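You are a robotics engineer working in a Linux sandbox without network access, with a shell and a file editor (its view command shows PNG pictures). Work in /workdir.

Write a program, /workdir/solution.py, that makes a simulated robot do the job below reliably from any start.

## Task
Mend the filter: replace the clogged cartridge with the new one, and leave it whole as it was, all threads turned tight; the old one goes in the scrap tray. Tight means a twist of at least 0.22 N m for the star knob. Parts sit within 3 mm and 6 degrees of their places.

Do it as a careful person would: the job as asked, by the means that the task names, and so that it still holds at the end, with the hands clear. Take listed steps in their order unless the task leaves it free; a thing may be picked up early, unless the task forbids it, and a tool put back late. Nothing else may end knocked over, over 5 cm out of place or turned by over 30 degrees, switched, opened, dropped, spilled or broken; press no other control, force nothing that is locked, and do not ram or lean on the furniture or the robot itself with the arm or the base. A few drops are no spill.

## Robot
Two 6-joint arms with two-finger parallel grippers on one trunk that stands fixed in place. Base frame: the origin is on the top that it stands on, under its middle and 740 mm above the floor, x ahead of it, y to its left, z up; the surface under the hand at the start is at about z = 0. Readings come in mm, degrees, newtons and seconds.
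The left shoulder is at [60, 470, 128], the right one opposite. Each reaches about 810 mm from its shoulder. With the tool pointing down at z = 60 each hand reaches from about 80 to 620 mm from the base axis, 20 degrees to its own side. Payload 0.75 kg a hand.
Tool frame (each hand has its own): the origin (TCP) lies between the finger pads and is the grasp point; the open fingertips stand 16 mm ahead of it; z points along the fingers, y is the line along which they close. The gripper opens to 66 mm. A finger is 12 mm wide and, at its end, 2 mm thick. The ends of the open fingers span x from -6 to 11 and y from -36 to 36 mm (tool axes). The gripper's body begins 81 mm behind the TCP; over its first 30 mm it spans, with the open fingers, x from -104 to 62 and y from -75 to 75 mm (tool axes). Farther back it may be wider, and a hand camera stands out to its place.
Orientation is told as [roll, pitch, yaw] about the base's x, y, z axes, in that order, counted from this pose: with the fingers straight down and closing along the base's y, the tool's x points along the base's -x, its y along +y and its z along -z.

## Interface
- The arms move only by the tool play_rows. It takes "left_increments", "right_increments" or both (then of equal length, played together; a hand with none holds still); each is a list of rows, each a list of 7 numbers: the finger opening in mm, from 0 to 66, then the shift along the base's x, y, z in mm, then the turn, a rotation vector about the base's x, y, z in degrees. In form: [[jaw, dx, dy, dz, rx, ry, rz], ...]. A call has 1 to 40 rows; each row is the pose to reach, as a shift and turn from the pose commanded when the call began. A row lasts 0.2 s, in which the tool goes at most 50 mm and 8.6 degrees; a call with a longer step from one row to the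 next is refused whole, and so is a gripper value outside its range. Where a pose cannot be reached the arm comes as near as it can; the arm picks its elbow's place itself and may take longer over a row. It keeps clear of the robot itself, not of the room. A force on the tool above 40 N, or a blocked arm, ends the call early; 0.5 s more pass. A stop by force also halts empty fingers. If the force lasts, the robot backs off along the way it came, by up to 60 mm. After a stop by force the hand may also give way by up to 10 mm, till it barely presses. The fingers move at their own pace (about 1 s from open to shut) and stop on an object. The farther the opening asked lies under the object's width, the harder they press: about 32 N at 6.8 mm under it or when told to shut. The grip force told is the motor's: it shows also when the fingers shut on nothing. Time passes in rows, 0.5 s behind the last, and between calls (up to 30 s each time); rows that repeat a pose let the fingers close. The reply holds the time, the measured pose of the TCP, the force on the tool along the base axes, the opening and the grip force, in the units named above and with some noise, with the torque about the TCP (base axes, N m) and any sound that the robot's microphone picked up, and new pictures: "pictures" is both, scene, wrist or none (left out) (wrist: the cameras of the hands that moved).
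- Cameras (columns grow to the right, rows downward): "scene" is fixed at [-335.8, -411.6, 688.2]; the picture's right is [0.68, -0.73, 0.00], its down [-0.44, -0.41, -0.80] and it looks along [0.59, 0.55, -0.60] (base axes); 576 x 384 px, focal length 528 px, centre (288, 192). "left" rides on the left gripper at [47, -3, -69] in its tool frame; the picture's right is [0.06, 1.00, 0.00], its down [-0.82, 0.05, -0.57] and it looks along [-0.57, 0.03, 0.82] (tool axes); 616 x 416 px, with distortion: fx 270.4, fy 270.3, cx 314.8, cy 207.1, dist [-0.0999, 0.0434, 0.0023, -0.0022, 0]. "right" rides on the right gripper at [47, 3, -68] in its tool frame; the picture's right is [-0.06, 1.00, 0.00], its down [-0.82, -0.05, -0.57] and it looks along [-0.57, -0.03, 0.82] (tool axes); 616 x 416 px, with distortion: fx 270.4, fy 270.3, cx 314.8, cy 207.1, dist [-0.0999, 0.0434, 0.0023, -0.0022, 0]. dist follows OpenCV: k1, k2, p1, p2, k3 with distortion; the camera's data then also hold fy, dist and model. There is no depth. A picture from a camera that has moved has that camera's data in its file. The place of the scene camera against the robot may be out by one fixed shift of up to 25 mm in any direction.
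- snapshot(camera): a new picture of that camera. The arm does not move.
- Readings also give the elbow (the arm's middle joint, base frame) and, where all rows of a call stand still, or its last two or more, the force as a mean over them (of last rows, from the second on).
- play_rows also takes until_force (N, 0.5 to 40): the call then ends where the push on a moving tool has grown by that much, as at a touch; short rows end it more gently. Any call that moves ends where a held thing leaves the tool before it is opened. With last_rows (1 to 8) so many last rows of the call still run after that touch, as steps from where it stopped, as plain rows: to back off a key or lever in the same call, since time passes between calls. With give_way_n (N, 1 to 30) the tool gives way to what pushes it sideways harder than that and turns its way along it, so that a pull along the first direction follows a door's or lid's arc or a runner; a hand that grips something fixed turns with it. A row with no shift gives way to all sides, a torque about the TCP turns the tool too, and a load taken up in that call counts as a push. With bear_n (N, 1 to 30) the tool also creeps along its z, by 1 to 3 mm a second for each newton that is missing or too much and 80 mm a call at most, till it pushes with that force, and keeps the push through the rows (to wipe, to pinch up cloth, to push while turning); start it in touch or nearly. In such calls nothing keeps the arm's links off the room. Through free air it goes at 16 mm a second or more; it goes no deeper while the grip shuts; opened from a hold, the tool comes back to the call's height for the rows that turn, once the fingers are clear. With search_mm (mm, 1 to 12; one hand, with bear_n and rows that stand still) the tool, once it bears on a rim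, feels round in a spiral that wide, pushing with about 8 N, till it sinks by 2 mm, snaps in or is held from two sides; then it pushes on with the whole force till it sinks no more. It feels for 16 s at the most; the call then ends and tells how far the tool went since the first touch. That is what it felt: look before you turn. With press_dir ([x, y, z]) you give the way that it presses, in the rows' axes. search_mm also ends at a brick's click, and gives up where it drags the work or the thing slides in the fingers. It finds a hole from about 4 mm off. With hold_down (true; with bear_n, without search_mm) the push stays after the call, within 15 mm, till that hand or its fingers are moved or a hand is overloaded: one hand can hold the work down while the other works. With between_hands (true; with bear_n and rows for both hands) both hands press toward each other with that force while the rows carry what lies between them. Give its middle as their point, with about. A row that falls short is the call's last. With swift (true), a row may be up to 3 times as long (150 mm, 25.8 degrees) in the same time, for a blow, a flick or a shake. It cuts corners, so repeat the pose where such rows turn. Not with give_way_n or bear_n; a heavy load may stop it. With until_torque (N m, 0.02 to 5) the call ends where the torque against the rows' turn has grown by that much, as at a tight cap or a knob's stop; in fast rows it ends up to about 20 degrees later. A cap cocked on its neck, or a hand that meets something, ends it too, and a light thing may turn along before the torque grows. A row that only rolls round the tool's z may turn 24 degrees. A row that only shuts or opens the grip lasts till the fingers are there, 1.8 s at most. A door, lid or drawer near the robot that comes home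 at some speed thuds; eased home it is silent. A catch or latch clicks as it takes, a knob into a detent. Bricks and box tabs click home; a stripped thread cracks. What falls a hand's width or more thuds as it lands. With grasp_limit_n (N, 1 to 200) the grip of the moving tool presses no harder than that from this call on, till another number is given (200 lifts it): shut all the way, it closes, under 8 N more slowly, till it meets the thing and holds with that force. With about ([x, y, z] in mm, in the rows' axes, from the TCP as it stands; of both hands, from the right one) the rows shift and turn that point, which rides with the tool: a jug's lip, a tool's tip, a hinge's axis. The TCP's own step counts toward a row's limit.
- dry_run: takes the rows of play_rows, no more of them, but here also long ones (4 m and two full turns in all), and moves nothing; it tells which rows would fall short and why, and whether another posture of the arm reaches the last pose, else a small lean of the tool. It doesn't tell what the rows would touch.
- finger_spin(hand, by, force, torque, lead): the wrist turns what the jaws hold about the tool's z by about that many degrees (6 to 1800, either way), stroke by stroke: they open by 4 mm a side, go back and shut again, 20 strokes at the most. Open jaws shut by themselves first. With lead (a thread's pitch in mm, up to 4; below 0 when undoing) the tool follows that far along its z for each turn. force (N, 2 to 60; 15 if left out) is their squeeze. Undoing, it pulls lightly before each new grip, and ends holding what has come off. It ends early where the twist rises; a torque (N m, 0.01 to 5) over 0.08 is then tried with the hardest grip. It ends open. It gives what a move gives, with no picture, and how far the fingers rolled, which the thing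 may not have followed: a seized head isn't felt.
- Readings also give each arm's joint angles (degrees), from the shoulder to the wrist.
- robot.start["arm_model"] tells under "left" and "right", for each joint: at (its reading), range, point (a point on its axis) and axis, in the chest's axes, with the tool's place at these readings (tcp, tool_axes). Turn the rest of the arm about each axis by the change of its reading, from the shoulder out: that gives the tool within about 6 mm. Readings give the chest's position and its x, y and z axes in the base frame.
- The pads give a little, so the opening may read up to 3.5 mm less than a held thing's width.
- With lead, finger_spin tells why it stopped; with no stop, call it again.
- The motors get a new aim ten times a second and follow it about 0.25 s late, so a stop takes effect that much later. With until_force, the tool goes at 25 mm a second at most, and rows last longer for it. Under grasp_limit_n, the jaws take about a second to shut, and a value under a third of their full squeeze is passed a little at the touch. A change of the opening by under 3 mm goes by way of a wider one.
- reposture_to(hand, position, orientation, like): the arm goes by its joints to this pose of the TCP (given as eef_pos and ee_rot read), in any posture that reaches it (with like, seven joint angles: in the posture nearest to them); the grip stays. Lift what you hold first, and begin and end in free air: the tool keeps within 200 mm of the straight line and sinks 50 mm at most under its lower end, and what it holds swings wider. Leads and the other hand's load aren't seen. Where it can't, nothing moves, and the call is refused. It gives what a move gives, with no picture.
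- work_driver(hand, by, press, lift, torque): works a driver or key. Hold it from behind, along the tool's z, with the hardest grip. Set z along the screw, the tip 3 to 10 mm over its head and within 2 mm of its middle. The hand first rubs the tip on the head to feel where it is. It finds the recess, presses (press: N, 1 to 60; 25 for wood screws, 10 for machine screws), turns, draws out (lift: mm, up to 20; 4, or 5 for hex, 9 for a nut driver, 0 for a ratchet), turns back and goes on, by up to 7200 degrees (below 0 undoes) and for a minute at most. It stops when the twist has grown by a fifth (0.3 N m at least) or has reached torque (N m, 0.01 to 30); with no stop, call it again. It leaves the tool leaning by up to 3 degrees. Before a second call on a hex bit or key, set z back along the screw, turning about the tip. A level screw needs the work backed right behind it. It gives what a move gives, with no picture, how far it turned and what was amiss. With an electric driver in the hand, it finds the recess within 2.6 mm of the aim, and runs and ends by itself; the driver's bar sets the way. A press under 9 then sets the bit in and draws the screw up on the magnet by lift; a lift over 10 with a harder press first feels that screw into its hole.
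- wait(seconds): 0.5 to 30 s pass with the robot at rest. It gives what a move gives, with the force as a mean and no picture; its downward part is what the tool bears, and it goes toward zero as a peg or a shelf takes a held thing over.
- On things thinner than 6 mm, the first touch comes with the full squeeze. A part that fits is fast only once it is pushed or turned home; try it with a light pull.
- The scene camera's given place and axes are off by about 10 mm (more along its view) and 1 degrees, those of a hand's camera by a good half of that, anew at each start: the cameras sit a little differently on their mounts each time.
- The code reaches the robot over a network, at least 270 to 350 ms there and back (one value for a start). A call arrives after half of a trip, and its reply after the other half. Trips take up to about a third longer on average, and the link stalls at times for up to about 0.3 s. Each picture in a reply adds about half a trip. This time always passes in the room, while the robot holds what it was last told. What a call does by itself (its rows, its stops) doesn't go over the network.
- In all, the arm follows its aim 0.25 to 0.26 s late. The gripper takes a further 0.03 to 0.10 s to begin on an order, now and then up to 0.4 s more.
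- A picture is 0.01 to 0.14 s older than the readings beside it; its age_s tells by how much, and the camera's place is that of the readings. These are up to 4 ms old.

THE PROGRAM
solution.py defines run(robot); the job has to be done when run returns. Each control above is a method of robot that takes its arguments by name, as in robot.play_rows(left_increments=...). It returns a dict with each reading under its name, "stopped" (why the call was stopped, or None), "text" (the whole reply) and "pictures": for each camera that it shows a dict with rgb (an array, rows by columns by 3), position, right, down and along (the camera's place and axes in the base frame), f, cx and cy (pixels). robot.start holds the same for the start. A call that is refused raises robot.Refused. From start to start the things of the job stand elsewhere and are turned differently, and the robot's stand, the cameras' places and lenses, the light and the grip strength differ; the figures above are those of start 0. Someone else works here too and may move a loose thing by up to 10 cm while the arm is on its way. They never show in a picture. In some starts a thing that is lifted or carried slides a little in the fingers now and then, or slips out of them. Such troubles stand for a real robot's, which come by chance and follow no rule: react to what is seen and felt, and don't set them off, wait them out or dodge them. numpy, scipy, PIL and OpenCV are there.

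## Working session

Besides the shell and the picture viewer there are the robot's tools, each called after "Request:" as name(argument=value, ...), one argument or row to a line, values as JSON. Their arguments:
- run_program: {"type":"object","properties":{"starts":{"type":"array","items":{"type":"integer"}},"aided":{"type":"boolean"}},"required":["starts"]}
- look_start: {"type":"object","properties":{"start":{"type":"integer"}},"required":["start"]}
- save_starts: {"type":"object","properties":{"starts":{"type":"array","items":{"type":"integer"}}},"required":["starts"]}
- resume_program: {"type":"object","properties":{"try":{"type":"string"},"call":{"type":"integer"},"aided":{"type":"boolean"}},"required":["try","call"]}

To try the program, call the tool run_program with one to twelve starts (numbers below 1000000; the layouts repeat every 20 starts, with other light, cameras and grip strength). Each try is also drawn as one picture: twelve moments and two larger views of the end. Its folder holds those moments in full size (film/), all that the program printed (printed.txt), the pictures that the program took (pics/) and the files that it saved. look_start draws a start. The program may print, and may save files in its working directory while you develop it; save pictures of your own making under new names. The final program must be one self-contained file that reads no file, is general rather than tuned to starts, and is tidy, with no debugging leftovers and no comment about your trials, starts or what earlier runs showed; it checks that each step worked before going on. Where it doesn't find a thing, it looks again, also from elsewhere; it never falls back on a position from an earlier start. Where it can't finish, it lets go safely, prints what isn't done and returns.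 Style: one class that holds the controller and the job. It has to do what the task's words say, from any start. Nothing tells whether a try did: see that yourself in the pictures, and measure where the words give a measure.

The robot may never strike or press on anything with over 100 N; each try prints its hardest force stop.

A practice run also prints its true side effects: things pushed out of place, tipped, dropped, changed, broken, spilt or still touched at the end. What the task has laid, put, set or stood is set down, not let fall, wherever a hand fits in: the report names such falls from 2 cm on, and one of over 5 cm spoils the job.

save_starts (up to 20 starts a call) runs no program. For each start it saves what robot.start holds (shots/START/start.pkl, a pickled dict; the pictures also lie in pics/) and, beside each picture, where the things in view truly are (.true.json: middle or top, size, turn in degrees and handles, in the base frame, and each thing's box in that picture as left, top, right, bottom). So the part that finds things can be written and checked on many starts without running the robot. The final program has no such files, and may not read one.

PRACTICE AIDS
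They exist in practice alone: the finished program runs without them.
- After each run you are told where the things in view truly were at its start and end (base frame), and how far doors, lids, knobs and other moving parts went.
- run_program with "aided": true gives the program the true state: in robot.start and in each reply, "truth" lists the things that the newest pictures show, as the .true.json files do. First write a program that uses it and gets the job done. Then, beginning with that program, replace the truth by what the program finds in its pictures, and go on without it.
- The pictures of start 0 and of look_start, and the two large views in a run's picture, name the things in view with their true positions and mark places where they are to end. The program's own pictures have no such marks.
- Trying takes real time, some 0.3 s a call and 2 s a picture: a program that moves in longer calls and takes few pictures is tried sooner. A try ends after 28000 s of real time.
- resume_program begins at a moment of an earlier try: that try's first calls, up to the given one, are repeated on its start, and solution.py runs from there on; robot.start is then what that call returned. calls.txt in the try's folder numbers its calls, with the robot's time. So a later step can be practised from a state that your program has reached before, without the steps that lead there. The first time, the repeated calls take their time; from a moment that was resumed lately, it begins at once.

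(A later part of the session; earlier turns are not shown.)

```bash
cd /workdir; sed -n 1,420p dev/main.py
```

```text
"""Replaces the clogged cartridge of the oil filter with the new one.

Things are found by fitting their outlines to the edges in a picture. Each arm first learns
its own joint errors from views of the filter, and is then steered by its joints, with their
friction allowed for. Poses are 4 x 4 matrices in the base frame, in mm; angles are degrees.
"""
from contextlib import suppress
from itertools import groupby, product
from types import SimpleNamespace

import cv2
import numpy as np
from numpy.linalg import inv, norm
from scipy import ndimage
from scipy.optimize import least_squares
from scipy.spatial import cKDTree
from scipy.spatial.transform import Rotation


def frame(shift=(0, 0, 0), turn=(0, 0, 0)):
    pose = np.eye(4)
    pose[:3, :3] = cv2.Rodrigues(np.radians(np.array(turn, float)))[0]
    pose[:3, 3] = shift
    return pose


def up(height):
    return frame((0, 0, height))


def spin(angle):
    return frame(turn=(0, 0, angle))


def tip(angle):
    return frame(turn=(0, angle, 0))


def at_height(pose, height):
    return up(height - pose[2, 3]) @ pose


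def turn_of(pose):
    return Rotation.from_matrix(pose[:3, :3]).as_rotvec(degrees=True)


def bearing(vector):
    return np.degrees(np.arctan2(vector[1], vector[0]))


def level(pose):
    return frame(pose[:3, 3]) @ spin(bearing(pose[:, 0]))


def apart(pose, other):
    return norm(pose[:2, 3] - other[:2, 3])


def best(finds):
    return max(finds, key=lambda find: find[0])


def moved(pose, points):
    return points @ pose[:3, :3].T + pose[:3, 3]


def ring(radius, count=48, lobe=0):
    angle = np.arange(count) * 2 * np.pi / count
    return (radius + lobe * np.cos(6 * angle))[:, None] * np.c_[np.cos(angle), np.sin(angle)]


def oblong(length, width):
    corners = np.array([[1, -1], [1, 1], [-1, 1], [-1, -1], [1, -1]]) * [length / 2, width / 2]
    return np.vstack([np.linspace(a, b, int(norm(b - a) / 7), endpoint=False)
                      for a, b in zip(corners, corners[1:])])


def grid(count, step):
    line = (np.arange(count) - (count - 1) / 2) * step
    return np.stack(np.meshgrid(line, line, 0, indexing="ij"), -1).reshape(-1, 3)


def like(thing, **changes):
    return SimpleNamespace(**{**vars(thing), **changes})


def fallen(part, tilt, grip, rise, **changes):
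    """A part tilted away from x, with the point grip mm along its axis rise mm over the origin."""
    lie = up(rise) @ tip(-tilt) @ up(-grip) @ spin(30)
    return like(part, **{"lie": lie, "grip": rise + PAD, "symmetry": 360, "doubt": 0.1, **changes})


def leaning(part, lean, sideways=0):
    """The tool's pose on a part, with the hand leaning away from x."""
    return frame((0, part.aside, part.grip - PAD), (sideways, 0, 0)) @ tip(-lean) @ up(PAD) @ DOWN


# Edges of a finger in the tool's frame, with y counted from its pad: outer, end and inner.
FINGER = np.array([[[16.38, -20.74, -25.95], [7.89, -1.7, 16.98]],
                   [[5.96, -0.33, 18.08], [-0.23, -0.27, 18.26]],
                   [[-3.13, -0.29, 13.37], [-28.17, -7.25, -55.15]]])
BODY = np.insert(oblong(166, 150) - [21, 0], 2, -95, axis=1)
WRIST = np.array([0, 0, -250])
TRUNK = grid(5, 25)[:, :2]
WORKSPACE = np.array([560, 690])  # how far the gripper may go ahead and to the sides
JOINTS = [0, 1, 3, 4, 5, 6]
DOWN = tip(180)
ROLLS = (0, 25, -25, 50, -50, 75, -75, 100, -100)  # turns of the hand, the handiest first

FINGERTIP = 18  # ahead of the TCP
PAD = 8         # the point of contact, ahead of the TCP
OPEN = 66
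CLEAR = 168     # a foot at this height passes over the rod
LOW = 50        # and at this height over the tray and the knob
ROD = 156       # the height of the filter's rod
THREAD = 8      # the length of the knob's thread
STROKE = 240    # the turn of the knob between two grips
TIGHT = 0.5     # N m, which leaves a margin for the joints' friction
SLANT = 42      # the most that the hand can lean close above the table
FOUND = 0.3     # the least agreement of an outline with a picture

# How the inside of an outline looks beside its outside; GLINT is a thin bright line.
LIGHT, DARK, EITHER, RED, GLINT = range(5)

# Things have their origin in the middle of their foot.
#   walls: (section, bottom, top, looks), the upright walls and flat rings that show as outlines;
#       the last of the looks is that of the top edge
#   solids: (radius, bottom, top), the cylinders that hide what is behind them
#   symmetry: the turn after which it looks the same; radius: how far it spreads on the table
#   width, grip: the width between the fingers and the height of the TCP in a grasp
#   seat, over: the foot's height in the filter, and the part that lies under it there
#   catch, play: the foot's height when the part misses the rod, and by how much it may miss it
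THING = SimpleNamespace(lie=np.eye(4), symmetry=0, solids=[], seat=0, over=[],
                        ground=0, doubt=0, aside=0, leans=(0, 20, -20), turn=0)
BOWL = like(
    THING, name="filter", height=ROD, radius=75, symmetry=180, solids=[(41, 13, 60), (37, 60, 80)],
    walls=[(oblong(130, 220), 5, 12.4, [DARK]), (ring(42.6), 84.4, 84.4, [LIGHT]), (ring(39.4), 84.4, 84.4, [DARK])])
NEW = like(
    THING, name="new cartridge", height=90, radius=27, width=54, grip=81, seat=22, catch=156, play=2.5,
    solids=[(25, 1, 85), (26.8, 85.2, 86.8)],
    walls=[(ring(27, 64), 85, 90, [LIGHT, EITHER]), (ring(8, 16), 90, 90, [EITHER]),
           (ring(5.2, 12), 86.9, 86.9, [DARK]), (ring(26.6, 32), 0, 85, [EITHER])])
OLD = like(NEW, name="clogged cartridge", grip=84)
COVER = like(
    THING, name="cover", height=65, radius=44, width=40, grip=64, seat=77, over=[NEW], catch=113.5, play=1.2,
    solids=[(43.3, 8, 11), (36, 0, 35), (31, 35, 41), (18, 41, 63)],
    walls=[(ring(4.9, 16), 65, 65, [DARK]), (ring(19), 64.7, 64.7, [EITHER]), (ring(32), 42, 42, [EITHER]),
           (ring(36.9), 36, 36, [EITHER]), (ring(44), 12, 12, [LIGHT])])
KNOB = like(
    THING, name="knob", height=30, radius=22, width=38, grip=27, seat=142, over=[COVER], catch=156, play=1.2,
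    symmetry=60, solids=[(11, 0, 17), (17, 17, 29)], walls=[(ring(19.7, 72, lobe=1.9), 17.7, 28.6, [RED])])
TRAY = like(THING, name="tray", height=35, radius=115, floor=4, symmetry=180,
            walls=[(oblong(170, 140), 35, 35, [GLINT])])
THINGS = [BOWL, NEW, OLD, COVER, KNOB, TRAY]

# Other looks of the things: the tray from close above, and the parts after a fall.
#   leans: how the hand may lean toward the part's top to take it, the best first
#   doubt: by how much it has to fit better than the standing part, which may mimic it
#   turn, stand: how far a hand at full slant can tip it, and the height of the point held after that
ROLLED = dict(height=54, leans=(SLANT, 0, 20, -20), turn=90, stand=70, solids=[(26, 0.5, 89.5)],
              walls=[(ring(27), 0, 90, [EITHER]), (ring(27), 5, 5, [EITHER]), (ring(27), 85, 85, [EITHER])])
TOPPLED = dict(height=40, leans=(SLANT, 0, 20, -20), stand=23, width=42,
               walls=KNOB.walls + [(ring(11.7, 32), 0, 17.7, [RED])])
VARIANTS = [
    like(BOWL, walls=BOWL.walls[:1], doubt=1),
    like(TRAY, walls=[(oblong(166, 136), 0, 35, [DARK]), (oblong(160, 130)[::-1], 4, 33, [LIGHT])]),
    fallen(NEW, 90, 70, 27, **ROLLED),
    fallen(OLD, 90, 70, 27, **ROLLED),
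    fallen(COVER, 14, 56, 63, height=77, leans=(14, 0, -15), turn=14, stand=56),
    fallen(COVER, 40, 56, 67, height=87, leans=(40, 20, 0), turn=40, stand=56, ground=85),
    fallen(COVER, 180, 9, 56, leans=(30, 10), turn=59, stand=46, width=12, aside=38, symmetry=0, doubt=0.05, solids=[],
           walls=[(ring(radius), z, z, [EITHER]) for radius, z in ((32, 0), (37, 0), (44, 7))]),
    fallen(COVER, 121, 57, 21.5, height=85, leans=(SLANT,), turn=100, stand=66,
           walls=[(ring(radius), bottom, top, [EITHER])
                  for radius, bottom, top in ((37, 0, 0), (44, 7, 12), (36.9, 12, 36), (32, 42, 42), (20, 42, 64.5))]),
    fallen(KNOB, 180, 1, 29, leans=(SLANT, 0, 20, -20), turn=84, stand=20, width=23, symmetry=60, doubt=-0.05,
           walls=KNOB.walls + [(ring(4.6, 24), 0, 0, [DARK])]),
    fallen(KNOB, 65, 23, 20, turn=65, **TOPPLED),
    fallen(KNOB, 90, 23, 19, turn=80, **TOPPLED)]

# How far a fit may shift (x, y, z) and turn (about x, y, z) a thing from where it is expected.
STANDING = np.array([10, 10, 3, 0.5, 0.5, 10])
HELD = np.array([5, 2, 5, 1, 8, 3])
LOOSE = np.array([15, 15, 15, 4, 4, 8])
STEADY = np.array([2, 2, 0.7, 0.15, 0.15, 1])
MOUNTED = np.array([6, 4, 6, 0.4, 0.4, 0.4])

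# The likely size of an arm's errors: joints (6), height (1) and the camera's mount (6).
ARM_ERRORS = np.array([1.5, 1, 1.5, 4, 2, 4, 8, 0.7, 0.7, 1.2, 0.3, 0.3, 0.3])

# Views for calibration: (back from the filter, height, lean, roll).
TOUR = [(100, 230, 0, 0), (170, 300, 0, 0), (140, 165, 15, 0), (10, 205, 0, 80), (10, 205, 0, -80), (0, 205, 0, 0)]


class FilterRepair:
    def __init__(self, robot):
        self.robot = robot
        self.now = robot.start
        self.arms = [self.describe_arm("left", 1), self.describe_arm("right", -1)]
        self.where = {}
        self.clutter = cKDTree(TRUNK)
        self.knocks = []
        self.scene_shift = np.zeros(3)

    # ---------------------------------------------------------------- kinematics

    def describe_arm(self, name, side):
        model = self.now["arm_model"][name]
        chest, tool, mount = frame(self.now["chest position"]), frame(model["tcp"]), frame((47.1, -2.8 * side, -68.8))
        tool[:3, :3] = Rotation.from_matrix(np.transpose(model["tool_axes"])).as_matrix()
        axes, points, at, limits = (np.array(model[key])[JOINTS] for key in ("axis", "point", "at", "range"))
        return SimpleNamespace(
            name=name, side=side, axes=axes / norm(axes, axis=1)[:, None], points=moved(chest, points), at=at,
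            limits=limits, tool=chest @ tool, base=at_height(frame(moved(chest, points[0])), 0),
            mount=mount @ spin(-3.43 * side) @ tip(-35.12) @ spin(90),
            errors=np.zeros(13), aim=None, jaw=OPEN, held=None, hold=None)

    @staticmethod
    def chain(arm, joints):
        """The tool's pose at these joint angles, and its Jacobian."""
        pose, axes, points = np.eye(4), [], []
        for axis, point, angle in zip(arm.axes, arm.points, joints - arm.at):
            axes.append(pose[:3, :3] @ axis)
            points.append(moved(pose, point))
            pose = pose @ frame(point, axis * angle) @ frame(-point)
        pose = pose @ arm.tool
        return pose, np.c_[np.radians(np.cross(axes, pose[:3, 3] - np.array(points))), axes].T

    def solve(self, arm, goal, joints):
        """The joint angles near these that put the tool at the goal."""
        for _ in range(30):
            pose, jacobian = self.chain(arm, joints)
            change = np.linalg.solve(jacobian, np.r_[goal[:3, 3] - pose[:3, 3], turn_of(goal @ inv(pose))])
            joints = joints + change / max(1, norm(change) / 25)
            if norm(change) < 1e-3:
                return joints
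        raise RuntimeError(f"the {arm.name} hand cannot reach {goal[:3, 3].round()}")

    def joints(self, arm):
        told = frame(self.now[f"{arm.name}_eef_pos"])
        told[:3, :3] = Rotation.from_euler("xyz", self.now[f"{arm.name}_ee_rot"], degrees=True).as_matrix()
        return self.solve(arm, told @ DOWN, np.array(self.now[f"{arm.name}_joint angles"])[JOINTS])

    def corrected(self, arm, joints, errors):
        """The true poses of tool and camera, given the errors of joints (6), height (1) and mount (6)."""
        tool = up(errors[6]) @ self.chain(arm, joints + errors[:6])[0]
        return tool, tool @ arm.mount @ frame(errors[7:10], errors[10:])

    def pose(self, arm):
        return self.corrected(arm, self.joints(arm), arm.errors)[0]

    def joints_for(self, arm, goal, near=None):
        """The readings at which the tool is truly at the goal."""
        if near is None:
            near = np.array([-arm.side * bearing(goal[:2, 3] - arm.base[:2, 3]), 0, 80, 0, 90, 0])
        joints = self.solve(arm, up(-arm.errors[6]) @ goal, near + arm.errors[:6]) - arm.errors[:6]
        if np.any((joints < arm.limits[:, 0]) | (joints > arm.limits[:, 1])):
            raise RuntimeError(f"a joint of the {arm.name} arm would be at its end")
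        return joints

    def easy(self, arm, goal):
        """Whether the arm gets there with some way to spare, the gripper over the table and clear of the trunk."""
        try:
            joints = self.joints_for(arm, goal)
        except RuntimeError:
            return False
        body = moved(goal, BODY)[:, :2]
        return (np.abs(arm.limits.T - joints).min() > 3 and 25 < joints[2] < 164 and abs(joints[3]) < 100
                and joints[4] > 12 and norm(body, axis=1).min() > 20 and np.all(np.abs(body) < WORKSPACE))

    def has_way(self, arm, goal, part):
        """Whether the hand can take the part there, and lift it, without meeting the robot or another thing."""
        for thing, place in self.others(part):
            x, y, z = (inv(goal) @ at_height(place, thing.height))[:3, 3]
            by_body = z < -72 and abs(x + 21) < 105 and abs(y) < 97
            by_finger = z < FINGERTIP and abs(x) < 45 and 30 < abs(y) < 75 - 0.45 * z
            if by_body or by_finger:
                return False
        body = moved(goal, BODY)
        if self.clutter.query(body[:, :2] - body[:, 2:] * [0.42, 0])[0].min() < 6:  # what is tall stands farther back
            return False
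        if any(apart(goal, knock) < 20 and norm(turn_of(inv(goal) @ knock)) < 35 for knock in self.knocks):
            return False
        place = self.where[part.name]
        if not all(self.easy(arm, up(rise) @ goal) for rise in (0, 90, self.headroom(part, place) - place[2, 3])):
            return False
        steps = self.steps(arm, np.linspace(arm.aim, self.joints_for(arm, goal), 20))
        return "fall short" not in self.robot.dry_run(**self.rows(arm, steps))["text"]

    @staticmethod
    def facing(arm, place):
        """An upright frame at this place, with its x pointing away from the arm's base."""
        return frame(place[:3, 3]) @ spin(bearing(place[:2, 3] - arm.base[:2, 3]))

    def upright(self, arm, place, grasp):
        """An upright pose at this place for a thing that the tool holds in this grasp."""
        for angle in ROLLS:
            pose = self.facing(arm, place) @ spin(angle - bearing(grasp[:2, 1]) + 90)
            if self.easy(arm, pose @ grasp):
                return pose
        raise RuntimeError(f"the {arm.name} hand cannot reach {place[:3, 3].round()}")

    # ---------------------------------------------------------------- motion

    def settle(self, arm):
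        """Aims the motors at where the arm is, so that their aim is known."""
        arm.aim = self.joints(arm)
        with suppress(self.robot.Refused):
            self.now = self.robot.reposture_to(
                hand=arm.name, position=self.now[f"{arm.name}_eef_pos"], orientation=self.now[f"{arm.name}_ee_rot"],
                like=self.now[f"{arm.name}_joint angles"])

    def steps(self, arm, aims):
        """The shifts and turns of the tool from the motors' present aim to these."""
        start, steps = self.chain(arm, arm.aim)[0], [np.zeros(6)]
        for aim in aims:
            pose = self.chain(arm, aim)[0]
            turn = turn_of(pose @ inv(start))
            if norm(turn - steps[-1][3:]) > 180:
                turn *= 1 - 360 / norm(turn)
            steps.append(np.r_[(pose - start)[:3, 3], turn])
        return steps[1:]

    @staticmethod
    def rows(arm, steps):
        return {f"{arm.name}_increments": [[float(value) for value in (arm.jaw, *step)] for step in steps]}

    def send(self, arm, steps, aim, **options):
        reply = self.now = self.robot.play_rows(**self.rows(arm, steps), **options)
        arm.aim = aim
        if reply["stopped"] or "out of reach" in reply["text"]:
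            self.settle(arm)
            if "force" in str(reply["stopped"]):
                self.knocks.append(self.pose(arm))
            if not (options and "torque" in str(reply["stopped"])):
                raise RuntimeError(f"the {arm.name} arm was stopped: {reply['stopped'] or 'out of reach'}")
        if arm.held:
            self.check_width(arm, arm.held)

    def play(self, arm, aims):
        self.send(arm, self.steps(arm, aims), aims[-1])

    @staticmethod
    def slack(joints):
        """The least and the most by which sag and friction leave each joint off its aim."""
        upper, fore, hand = np.sin(np.radians(np.cumsum(joints[[1, 2, 4]]))) * [306, 300, 60]
        return (np.array([-0.12, 0.1, 0, -0.22, -0.28, -0.15]),
                np.array([0.12, 0.0042 * (upper + fore + hand), 0.4 + 0.0025 * (fore + hand), 0.22, 0.28, 0.15]))

    def go(self, arm, goal, pace=30, trim=False):
        """Moves in a straight line, at most pace mm a row, leading each joint by its friction."""
        def on_the_way(share):
            pose = self.corrected(arm, first + share * (last - first), arm.errors)[0]
            pose[:3, 3] = (start + share * (goal - start))[:3, 3]
            return pose

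        start, first, last = self.pose(arm), self.joints(arm), self.joints_for(arm, goal)
        turn = 2 * norm(turn_of(inv(start) @ on_the_way(0.5)))
        count = int(np.ceil(1.6 * max(norm((goal - start)[:3, 3]) / pace, turn / 6))) + 1
        joints, lag, aims = first, first - arm.aim, []
        for share in (1 - np.cos(np.linspace(0, np.pi, count + 1)[1:])) / 2:
            ahead = self.joints_for(arm, on_the_way(share), joints)
            least, most = self.slack(ahead)
            if trim:
                least, most = np.minimum(least, first - arm.aim), np.maximum(most, first - arm.aim)
            lag, joints = np.clip(lag - 3 * (ahead - joints), least, most), ahead
            aims.append(joints - lag)
        aims.append(aims[-1])
        for row in range(0, len(aims), 40):
            self.play(arm, aims[row:row + 40])

    def nudge(self, arm, goal):
        """Makes a small level shift with the wrist's joints, which stick the least."""
        joints, change = self.joints(arm), np.zeros(6)
        change[3:5] = np.linalg.solve(self.chain(arm, joints)[1][:2, 3:5], (goal - self.pose(arm))[:2, 3])
        lag, (least, most) = joints - arm.aim, self.slack(joints)
        lag = np.clip(lag - 1.5 * change, np.minimum(0.6 * least, lag), np.maximum(0.6 * most, lag))
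        self.play(arm, [joints + change - lag] * 2)

    def align(self, arm, goal, within=1.0):
        for _ in range(6):
            pose = self.pose(arm)
            if abs(pose[2, 3] - goal[2, 3]) > 2.2 or apart(pose, goal) > 3 or norm(turn_of(inv(pose) @ goal)) > 2.5:
                self.go(arm, goal, pace=8, trim=True)
            elif apart(pose, goal) > within:
                self.nudge(arm, goal)
            else:
                return

    def overhead(self, arm, pose, height):
        """The tool's pose taken up to this height, straightened if the arm needs that."""
        raised = at_height(pose, height)
        return raised if pose[2, 2] < -0.98 or self.easy(arm, raised) else self.lookout(arm, pose, 0, height)

    def travel(self, arm, goal):
        """Takes the empty hand up, across above the filter's height, and down."""
        start = self.pose(arm)
        if norm((goal - start)[:3, 3]) < 4 and norm(turn_of(inv(start) @ goal)) < 2:
            return
        height = max(goal[2, 3], CLEAR + FINGERTIP + 15)
        if apart(start, goal) > 40:
            if start[2, 3] < height - 5:
                self.go(arm, self.overhead(arm, start, min(height, 250)), pace=20)
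            if goal[2, 3] < height - 5:
                self.go(arm, self.overhead(arm, goal, height))
        self.go(arm, goal)

    def roll(self, arm, angle, **options):
        """Turns the last joint alone, anticlockwise as seen from above."""
        axis = self.chain(arm, arm.aim)[1][3:, 5]
        angle *= np.sign(axis[2])
        shares = np.linspace(0, 1, int(abs(angle) / 22) + 2)[1:]
        self.send(arm, [(0, 0, 0, *axis * angle * share) for share in shares], arm.aim + np.eye(6)[5] * angle, **options)

    def ease(self, arm):
        """Stops pushing on whatever the tool touches."""
        joints = self.joints(arm)
        aim = joints - np.mean(self.slack(joints), axis=0)
        self.play(arm, [(arm.aim + aim) / 2, aim])
```

```bash
cd /workdir; sed -n 420,800p dev/main.py
```

```text
    def set_jaws(self, arm, opening):
        arm.jaw = opening
        self.play(arm, [arm.aim])

    def rest(self, arm, inward=0):
        self.travel(arm, arm.base @ spin(-arm.side * inward) @ frame((220, 0, 290)) @ DOWN)

    # ---------------------------------------------------------------- pictures

    def view_of(self, picture, camera, blanks=()):
        """A picture made ready for fitting, without what lies behind the blanks, which are polygons in space."""
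        rgb = cv2.GaussianBlur(picture["rgb"].astype(np.float32), (0, 0), 0.7)
        grey, red = rgb.mean(2), (rgb[..., 0] - rgb[..., 1:].max(2)) / 2
        glint = cv2.morphologyEx(grey, cv2.MORPH_TOPHAT, np.ones((5, 5), np.uint8))
        view = SimpleNamespace(
            rgb=rgb, camera=camera, focal=np.array([picture["f"], picture.get("fy", picture["f"])]),
            centre=np.array([picture["cx"], picture["cy"]]), dist=picture.get("dist", np.zeros(5)),
            layers=np.dstack([grey, -grey, grey, red, glint]), clear=np.pad(np.ones_like(grey, np.uint8)[6:, 6:], 3))
        for blank in blanks:
            polygon = [self.project(view, blank).astype(np.int32)]
            cv2.fillPoly(view.clear, polygon, 0)
            cv2.polylines(view.clear, polygon, True, 0, 9)
        view.slopes = self.slopes(view, 0.8)
        view.red_cast = np.median(((rgb[..., 0] + 1) / (rgb[..., 2] + 1))[view.clear > 0])
        return view

    def scene_view(self):
        picture = self.robot.snapshot(camera="scene")["pictures"]["scene"]
        camera = frame(picture["position"] + self.scene_shift)
        camera[:3, :3] = np.transpose([picture[key] for key in ("right", "down", "along")])
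        return self.view_of(picture, camera)

    def hand_view(self, arm, past_load=False):
        """A picture from the hand, with the fingers blanked out, and what they hold if asked."""
        tool, camera = self.corrected(arm, self.joints(arm), arm.errors)
        finger = np.vstack([FINGER.reshape(-1, 3), [[-29, -90, -53], [14, -60, -20]]])
        finger[:, 1] -= self.now[f"{arm.name}_gripper_width"] / 2
        blanks = [moved(tool, finger * [1, side, 1]) for side in (1, -1)]
        if past_load:
            blanks += [moved(tool @ arm.hold, np.insert(section, 2, z, axis=1))
                       for section, bottom, top, _ in arm.held.walls for z in np.linspace(bottom, top, 8)]
        return self.view_of(self.robot.snapshot(camera=arm.name)["pictures"][arm.name], camera, blanks)

    @staticmethod
    def project(view, points):
        x, y, depth = np.moveaxis(moved(inv(view.camera), points), -1, 0)
        x, y = np.clip([x, y] / np.maximum(depth, 1), -2, 2)
        k1, k2, p1, p2, k3 = view.dist
        r2 = x * x + y * y
        gain = 1 + r2 * (k1 + r2 * (k2 + r2 * k3)) + 2 * (p1 * y + p2 * x)
        return np.stack([x * gain + p2 * r2, y * gain + p1 * r2], -1) * view.focal + view.centre

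    @staticmethod
    def sample(image, pixels, *layer):
        column, row = np.moveaxis(np.rint(pixels).astype(int), -1, 0)
        return image[(np.clip(row, 0, image.shape[0] - 1), np.clip(column, 0, image.shape[1] - 1), *layer)]

    @staticmethod
    def outline(thing, eye):
        """The edges that show from the eye, as rows of point (3), direction (3) and look."""
        if hasattr(thing, "edges"):
            return thing.edges
        edges = []
        for section, bottom, top, looks in thing.walls:
            along = np.roll(section, -1, 0) - section
            middle = section + along / 2
            near = ((eye[:2] - middle) * along[:, ::-1]) @ [1, -1] > 0
            found = [(*point, z, *way, 0, look)
                     for z, look, end_shows in ((bottom, looks[0], eye[2] < bottom), (top, looks[-1], eye[2] > top))
                     for point, way in zip(middle[near != end_shows], along[near != end_shows])]
            found += [(*point, z, 0, 0, 1, looks[0]) for point in section[near != np.roll(near, 1)]
                      for z in np.arange(bottom + 8, top - 8, 5)]
            points, ways, looks = np.hsplit(np.reshape(found, (-1, 7)), [3, 6])
            outward = (np.cross(ways, points - eye) * (points - [0, 0, (bottom + top) / 2])).sum(1)
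            edges.append(np.c_[points, ways * np.sign(outward)[:, None], looks])
        edges = np.vstack(edges)
        for radius, bottom, top in thing.solids:
            flat, ray = edges[:, :2], eye - edges[:, :3]
            enter, leave = np.sort((np.array([[bottom], [top]]) - edges[:, 2]) / ray[:, 2], axis=0)
            nearest = np.clip(-(flat * ray[:, :2]).sum(1) / (ray[:, :2] ** 2).sum(1), np.maximum(enter, 0), leave)
            edges = edges[(leave <= 0) | (norm(flat + nearest[:, None] * ray[:, :2], axis=1) > radius)]
        return edges

    def expect(self, view, thing, pose):
        """The thing's edge points, their looks, their pixels and their outward normals in the picture."""
        pose = pose @ thing.lie
        edges = self.outline(thing, (inv(pose) @ view.camera)[:3, 3])
        pixels = self.project(view, moved(pose, edges[:, :3]))
        ways = self.project(view, moved(pose, edges[:, :3] + edges[:, 3:6] / 1000)) - pixels
        normals = ways[:, ::-1] * [1, -1] / (norm(ways, axis=1)[:, None] + 1e-12)
        return moved(thing.lie, edges[:, :3]), edges[:, 6].astype(int), pixels, normals

    @staticmethod
    def slopes(view, blur):
        """The ways in which the layers fall off, as complex numbers that near 1 in size on a plain edge."""
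        down, right = np.gradient(view.layers, axis=(0, 1))
        sharp = -(right + 1j * down)
        fall = ndimage.gaussian_filter(sharp, (blur, blur, 0))
        fall[..., GLINT] = np.sqrt(ndimage.gaussian_filter(sharp[..., GLINT] ** 2, blur + 0.5))
        return fall / (np.abs(fall) + 1.5 / blur) * view.clear[..., None]

    def agreement(self, slopes, looks, pixels, normals):
        """How well the picture bears out these edges, from about 0 to 1."""
        fall = self.sample(slopes, pixels, looks) * (normals @ [1, -1j])
        support = np.where((looks == EITHER) | (looks == GLINT), np.abs(fall.real), fall.real) - np.abs(fall.imag)
        return support.sum(-1) / np.sqrt((fall != 0).sum(-1) * len(looks) + 1)

    def match(self, view, thing, pose, reach):
        """Pairs the thing's edge points with the edges in the picture within reach pixels of them."""
        points, looks, pixels, normals = self.expect(view, thing, pose)
        steps = np.arange(-reach - 1, reach + 1.1, 0.5)
        columns, rows = np.moveaxis(pixels[:, None] + normals[:, None] * steps[:, None], -1, 0)
        looks = looks[:, None]
        profile = ndimage.map_coordinates(view.layers, np.broadcast_arrays(rows, columns, looks), order=1, mode="nearest")
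        fall = profile[:, :-2] - profile[:, 2:]
        fall = np.where(looks == EITHER, np.abs(fall), fall)
        before, here, after, steps = fall[:, :-2], fall[:, 1:-1], fall[:, 2:], steps[2:-2]
        merit = here * ((here >= before) & (here >= after) & (here > 2)) / (1 + 2 * (steps / reach) ** 2)
        offsets = steps + 0.25 * (before - after) / np.minimum(before - 2 * here + after, -1e-6)
        targets = pixels + normals * np.take_along_axis(offsets, merit.argmax(1)[:, None], 1)
        hit = (merit.max(1) > 0) & (self.sample(view.clear, targets) > 0)
        return points[hit], targets[hit], normals[hit]

    def fit(self, view, thing, guess, leeway=STANDING, reaches=(8, 5, 3, 2), pivot=0):
        """Draws a guess onto the picture's edges; gives the agreement and the pose."""
        def posed(change):
            return guess @ up(pivot) @ frame(*np.split(change * leeway, 2)) @ up(-pivot)

        def misses(change):
            return ((self.project(view, moved(posed(change), points)) - targets) * normals).sum(1)

        drawn = np.zeros(6)
        for reach in reaches:
            points, targets, normals = self.match(view, thing, posed(drawn), reach)
            for _ in range(4):
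                miss = misses(drawn)
                slope = np.array([misses(drawn + step) - miss for step in np.eye(6) / 1000]) * 1000
                weighted = slope / (1 + (4 * miss / reach) ** 2) * (2 / reach) ** 2
                drawn -= np.linalg.solve(weighted @ slope.T + np.eye(6), weighted @ miss + drawn)
        return float(self.agreement(view.slopes, *self.expect(view, thing, posed(drawn))[1:])), posed(drawn)

    def best_fit(self, view, thing, guesses, *options, **named):
        return best(self.fit(view, thing, guess, *options, **named) for guess in guesses)

    def search(self, view, thing, around, reach):
        """The best fit of a thing that stands within reach of a place, at that place's height."""
        step = 4 if thing.symmetry == 180 else 2.5
        slopes = self.slopes(view, max(0.8, 0.5 * step * view.focal[0] / norm((view.camera - around)[:3, 3])))
        tile, leads = grid(20, step), []
        for middle in grid(int(np.ceil(reach / (10 * step))), 20 * step):
            for angle in range(0, thing.symmetry or 1, 10):
                pose = frame(around[:3, 3] + middle) @ spin(angle)
                points, looks, pixels, normals = (each[::len(each) // 60 + 1] for each in self.expect(view, thing, pose))
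                if not self.sample(view.clear, pixels).any():
                    break
                scores = self.agreement(slopes, looks, self.project(view, moved(pose, points) + tile[:, None]), normals)
                pose = frame(tile[scores.argmax()]) @ pose
                leads.append((scores.max() * self.credit(view, thing, pose), pose))
        leads = [pose for _, pose in sorted(leads, key=lambda lead: -lead[0])]
        score, pose = self.best_fit(view, thing, [level(around)] + leads[:8], STANDING, (6, 4, 3, 2))
        return score * self.credit(view, thing, pose), pose

    def credit(self, view, thing, pose):
        """How far a fit is to be believed: only the clogged cartridge is brown, and other things may mimic a part."""
        if thing.name in (NEW.name, OLD.name):
            inside = self.project(view, moved(pose @ thing.lie, np.insert(ring(18, 16), 2, thing.height, axis=1)))
            red, _, blue = np.median(self.sample(view.rgb, inside), axis=0)
            if (red > (1.7 if thing.turn else 1.17) * view.red_cast * blue) != (thing.name == OLD.name):
                return 0
        if thing.name in (BOWL.name, TRAY.name, OLD.name) or pose[2, 3] > 15:
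            return 1
        middle, margin = pose @ thing.lie @ up(25), 70 if thing.turn else 0
        crowded = any(apart(middle, place) < other.radius + margin for other, place in self.others(thing))
        return 0.65 if crowded or self.clutter.query(middle[:2, 3])[0] < margin / 2 else 1

    @staticmethod
    def stacked(shown, hiding=()):
        """The filter and parts on it as one thing; of the hiding parts, only what they hide counts."""
        return like(
            BOWL,
            walls=[(section, bottom + part.seat, top + part.seat, looks)
                   for part in (BOWL, *shown) for section, bottom, top, looks in part.walls],
            solids=[(radius, bottom + part.seat, top + part.seat)
                    for part in (BOWL, *shown, *hiding) for radius, bottom, top in part.solids])

    # ---------------------------------------------------------------- calibration

    def calibrate_mount(self, arm):
        """Learns where the camera sits on the hand from its view of the open fingers."""
        edges = np.array([(*(a + (b - a) * share), *(b - a), DARK) for a, b in FINGER
                          for share in np.linspace(0.08, 0.92, 4 + int(norm(b - a) / 4))])
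        edges[:, 1] -= self.now[f"{arm.name}_gripper_width"] / 2
        fingers = like(THING, edges=np.vstack([edges, edges * [1, -1, 1, -1, 1, -1, 1]]))
        guesses = [frame(arm.mount[:3, :3] @ (shift + [0, 0, depth]))
                   for shift in grid(3, 6) for depth in range(-24, 25, 8)]
        for _ in range(3):
            view = self.view_of(self.robot.snapshot(camera=arm.name)["pictures"][arm.name], arm.mount)
            pose = self.best_fit(view, fingers, guesses, MOUNTED, (20, 12, 6, 3, 2), arm.mount[2, 3])[1]
            score, pose = self.fit(view, fingers, pose, MOUNTED, pivot=arm.mount[2, 3])
            if score > 0.55:
                arm.mount = inv(pose) @ arm.mount
                return
            self.roll(arm, 40)
        raise RuntimeError(f"the {arm.name} camera does not show the fingers")

    def sight_filter(self, view):
        """Fits the closed filter in a view whose camera may be out by some degrees."""
        place = self.where[BOWL.name]
        knob = self.search(view, KNOB, place @ up(KNOB.seat), 100)[1]
        middle = KNOB.seat + 23
        guesses = [frame(knob[:3, 3] + [0, 0, 23], tilt) @ spin(bearing(place[:, 0])) @ up(-middle) for tilt in grid(3, 4)]
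        return self.best_fit(view, self.stacked([COVER, KNOB]), guesses, LOOSE, (14, 10, 6, 3, 2), middle)

    def learn_errors(self, arm, sightings):
        """Fits the arm's errors and the filter's place to the sightings; gives each one's misfit."""
        def place(values):
            return frame((*values[13:15], 0)) @ spin(values[15])

        def misfits(values):
            gaps = [inv(place(values) @ up(140)) @ self.corrected(arm, joints, values[:13])[1] @ seen @ up(140)
                    for joints, seen in sightings]
            return np.array([np.r_[gap[:3, 3] / 0.3, turn_of(gap) / 0.15] for gap in gaps])

        known = self.where[BOWL.name]
        values = np.r_[arm.errors, known[:2, 3], bearing(known[:, 0])]
        values = least_squares(lambda values: np.r_[misfits(values).ravel(), values[:13] / ARM_ERRORS], values).x
        arm.errors, self.where[BOWL.name] = values[:13], place(values)
        return norm(misfits(values), axis=1)

    def calibrate(self, arm, tour):
        """Learns the arm's errors from views of the closed filter."""
        for attempt in range(3):
            sightings = []
            for back, height, lean, roll in tour:
                self.travel(arm, self.lookout(arm, self.where[BOWL.name], back, height, lean, roll + 15 * attempt))
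                view = self.hand_view(arm)
                score, pose = self.sight_filter(view)
                if score > FOUND:
                    sightings.append((self.joints(arm), inv(view.camera) @ pose))
                    if self.learn_errors(arm, sightings).max() > 6:
                        sightings = sightings[-1:]
                        self.learn_errors(arm, sightings)
                elif not sightings:
                    break
            if len(sightings) >= max(3, len(tour) - 1):
                return
        raise RuntimeError(f"the {arm.name} camera does not make out the filter")

    # ---------------------------------------------------------------- finding things

    def others(self, *things):
        """The things besides these whose places are known, with those places."""
        names = self.where.keys() - {thing.name for thing in things}
        return [(thing, self.where[thing.name]) for thing in THINGS if thing.name in names]

    def lookout(self, arm, place, back, height, lean=0, roll=0):
        """A pose of the tool so far before a place and so high above the table."""
        distance = apart(place, arm.base)
        ahead = np.clip(distance - back, 170, 505 - max(0, height - 205) / 2) - distance
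        pose = self.facing(arm, at_height(place, 0)) @ frame((ahead, 0, height))
        pose[:2, 3] = np.clip(pose[:2, 3], (80, 125 - WORKSPACE[1]), WORKSPACE - 125)
        return pose @ tip(-lean) @ spin(roll) @ DOWN

    def make_out(self, view, shapes, around, reach):
        """The best fit among a thing's shapes on the table: its score, its pose and the shape."""
        finds = []
        for shape in shapes:
            if shape.symmetry < 360 or best(finds)[0] < 0.62:
                finds.append((*self.search(view, shape, at_height(around, shape.ground), reach), shape))
        return max(finds, key=lambda find: (find[0] > FOUND, find[0] - find[2].doubt))

    def leads(self, arm, shapes):
        """Places at which to look for a thing, the likeliest first."""
        side = frame((190, 260 * arm.side, 0))
        known = self.where.get(shapes[0].name)
        if known is not None:
            yield known
        score, pose, _ = self.make_out(self.scene_view(), shapes[:1], side, 230 if shapes[0] is TRAY else 400)
        if score > FOUND:
            yield pose
        places = [arm.base @ spin(-arm.side * angle) @ frame((radius, 0, 0))
                  for radius, angles in ((230, (-40, 10, 60)), (380, (-15, 30, 70)), (520, (25, 50, 70)))
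                  for angle in angles]
        yield from sorted(places, key=lambda place: apart(place, side if known is None else known))

    def find(self, arm, thing, *more):
        """Looks for a thing on the table till it shows where it was just seen; gives its shape and the view."""
        shapes = [thing, *more, *(shape for shape in VARIANTS if shape.name == thing.name)]
        near = (60, 300) if thing is TRAY else (20, 205) if thing.name == BOWL.name else (45, 205)
        for count, place in enumerate(self.leads(arm, shapes)):
            afar = count > 0
            for _ in range(4):
                self.travel(arm, self.lookout(arm, place, *((60, 300) if afar else near)))
                view = self.hand_view(arm)
                score, pose, shape = self.make_out(view, shapes, place, 200 if afar else 120)
                if score < FOUND:
                    break
                if apart(pose, place) < 12 and not afar:
                    self.where[thing.name] = pose
                    return shape, view
                afar, place = afar and apart(pose, place) > 20, pose
        raise LookupError(f"the {thing.name} is not to be found")

    def locate_rod(self, view, parts):
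        """Refines the filter's place by its plate and rim, which are one piece with the rod."""
        score, pose = self.fit(view, self.stacked([], parts), level(self.where[BOWL.name]), STEADY, (4, 3, 2), ROD)
        self.where[BOWL.name] = level(pose @ up(ROD)) @ up(-ROD)
        return score

    def in_filter(self, arm, part):
        """Looks whether the part sits on the filter's rod."""
        with_part = self.stacked(part.over, [part]) if part is KNOB else self.stacked([*part.over, part])
        _, view = self.find(arm, with_part, self.stacked(part.over))
        seat = self.where[BOWL.name] @ up(part.seat + THREAD / 2 * (part is KNOB))
        score, pose = self.search(view, part, seat, 10)
        there = score > FOUND and apart(pose, seat) < 4 and abs((pose - seat)[2, 3]) < (7 if part is KNOB else 3)
        if there:
            self.where[part.name] = pose
        self.locate_rod(view, part.over + [part] * bool(there))
        return there

    def map_clutter(self, arm):
        """Notes where the table before the arm is neither bare nor taken by a thing of the job."""
        cells = grid(121, 8) + arm.base[:3, 3] + [250, 0, 0]
        busy = np.zeros(len(cells), bool)
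        for inward in (40, 0):
            self.rest(arm, inward)
            view = self.hand_view(arm)
            edges = np.abs(self.slopes(view, 2)[..., LIGHT]) > 0.75
            density = ndimage.uniform_filter(edges.astype(float), 19) * view.clear
            busy |= self.sample(density, self.project(view, cells)) > 0.3
        for thing, place in self.others():
            busy &= norm(cells[:, :2] - place[:2, 3], axis=1) > thing.radius + 30 + 0.4 * thing.height
        self.clutter = cKDTree(np.vstack([self.clutter.data, cells[busy & (cells[:, 0] > 150), :2]]))

    def room(self, part, place, *grasps):
        """How much room there is round the part at this place, and round the hand in these grasps."""
        hand = np.vstack([BODY[::3], WRIST])
        points = np.vstack([place[:3, 3], *(moved(place @ grasp, hand) for grasp in grasps)])[:, :2]
        return min([170, self.clutter.query(points)[0].min()]
                   + [3 * (norm(points - other[:2, 3], axis=1).min() - thing.radius - 0.55 * thing.height)
                      for thing, other in self.others(part)])

    def free_spot(self, arm, *grasps):
        """A roomy place for the held part, turned so that the hand has its way in these grasps."""
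        def merit(spot):
            outward = 0.1 if arm.held is KNOB else -0.1  # the knob goes farthest, so that nothing passes over it
            return self.room(arm.held, spot, *grasps) + apart(spot, arm.base) / 2 + outward * abs(spot[1, 3])

        if arm.held.name in (KNOB.name, COVER.name) and not self.near_filter(NEW):
            score, pose = self.search(self.scene_view(), NEW, at_height(self.where[NEW.name], 0), 125)
            if score > 0.5:
                self.where[NEW.name] = pose
        radii, angles = (range(255, 290, 10), (90, -90, 60, -60, 125, -125)) if grasps else (range(215, 290, 10), (0,))
        spots = [arm.base @ spin(-arm.side * inward) @ frame((radius, 0, 0)) @ spin(angle)
                 for inward, radius, angle in product(range(-12, 50, 3), radii, angles)]
        for spot in sorted(spots, key=merit, reverse=True):
            if all(self.easy(arm, up(rise) @ spot @ grasp) for grasp in grasps for rise in (-10, 100)):
                return spot
        raise RuntimeError("there is no room to put it down")

    def near_filter(self, part):
        return apart(self.where[part.name], self.where[BOWL.name]) < 60

    # ---------------------------------------------------------------- handling parts

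    def grasp_for(self, arm, part):
        """The tool's pose on the part, leaning as little as lifting it over the rod allows."""
        for lean in (0,) if part is KNOB else range(0, 45, 5):
            grasp = leaning(part, lean)
            if self.easy(arm, self.facing(arm, self.where[BOWL.name]) @ frame((6, 0, CLEAR)) @ grasp):
                return grasp
        raise LookupError(f"the filter is out of the {arm.name} hand's reach")

    def grip_pose(self, arm, part, roll):
        """The part's pose with its x turned from the arm's direction by roll, as nearly as its shape allows."""
        place = self.where[part.name]
        pose = self.facing(arm, place) @ spin(roll)
        if part.symmetry:
            off = bearing((inv(pose) @ place)[:, 0])
```

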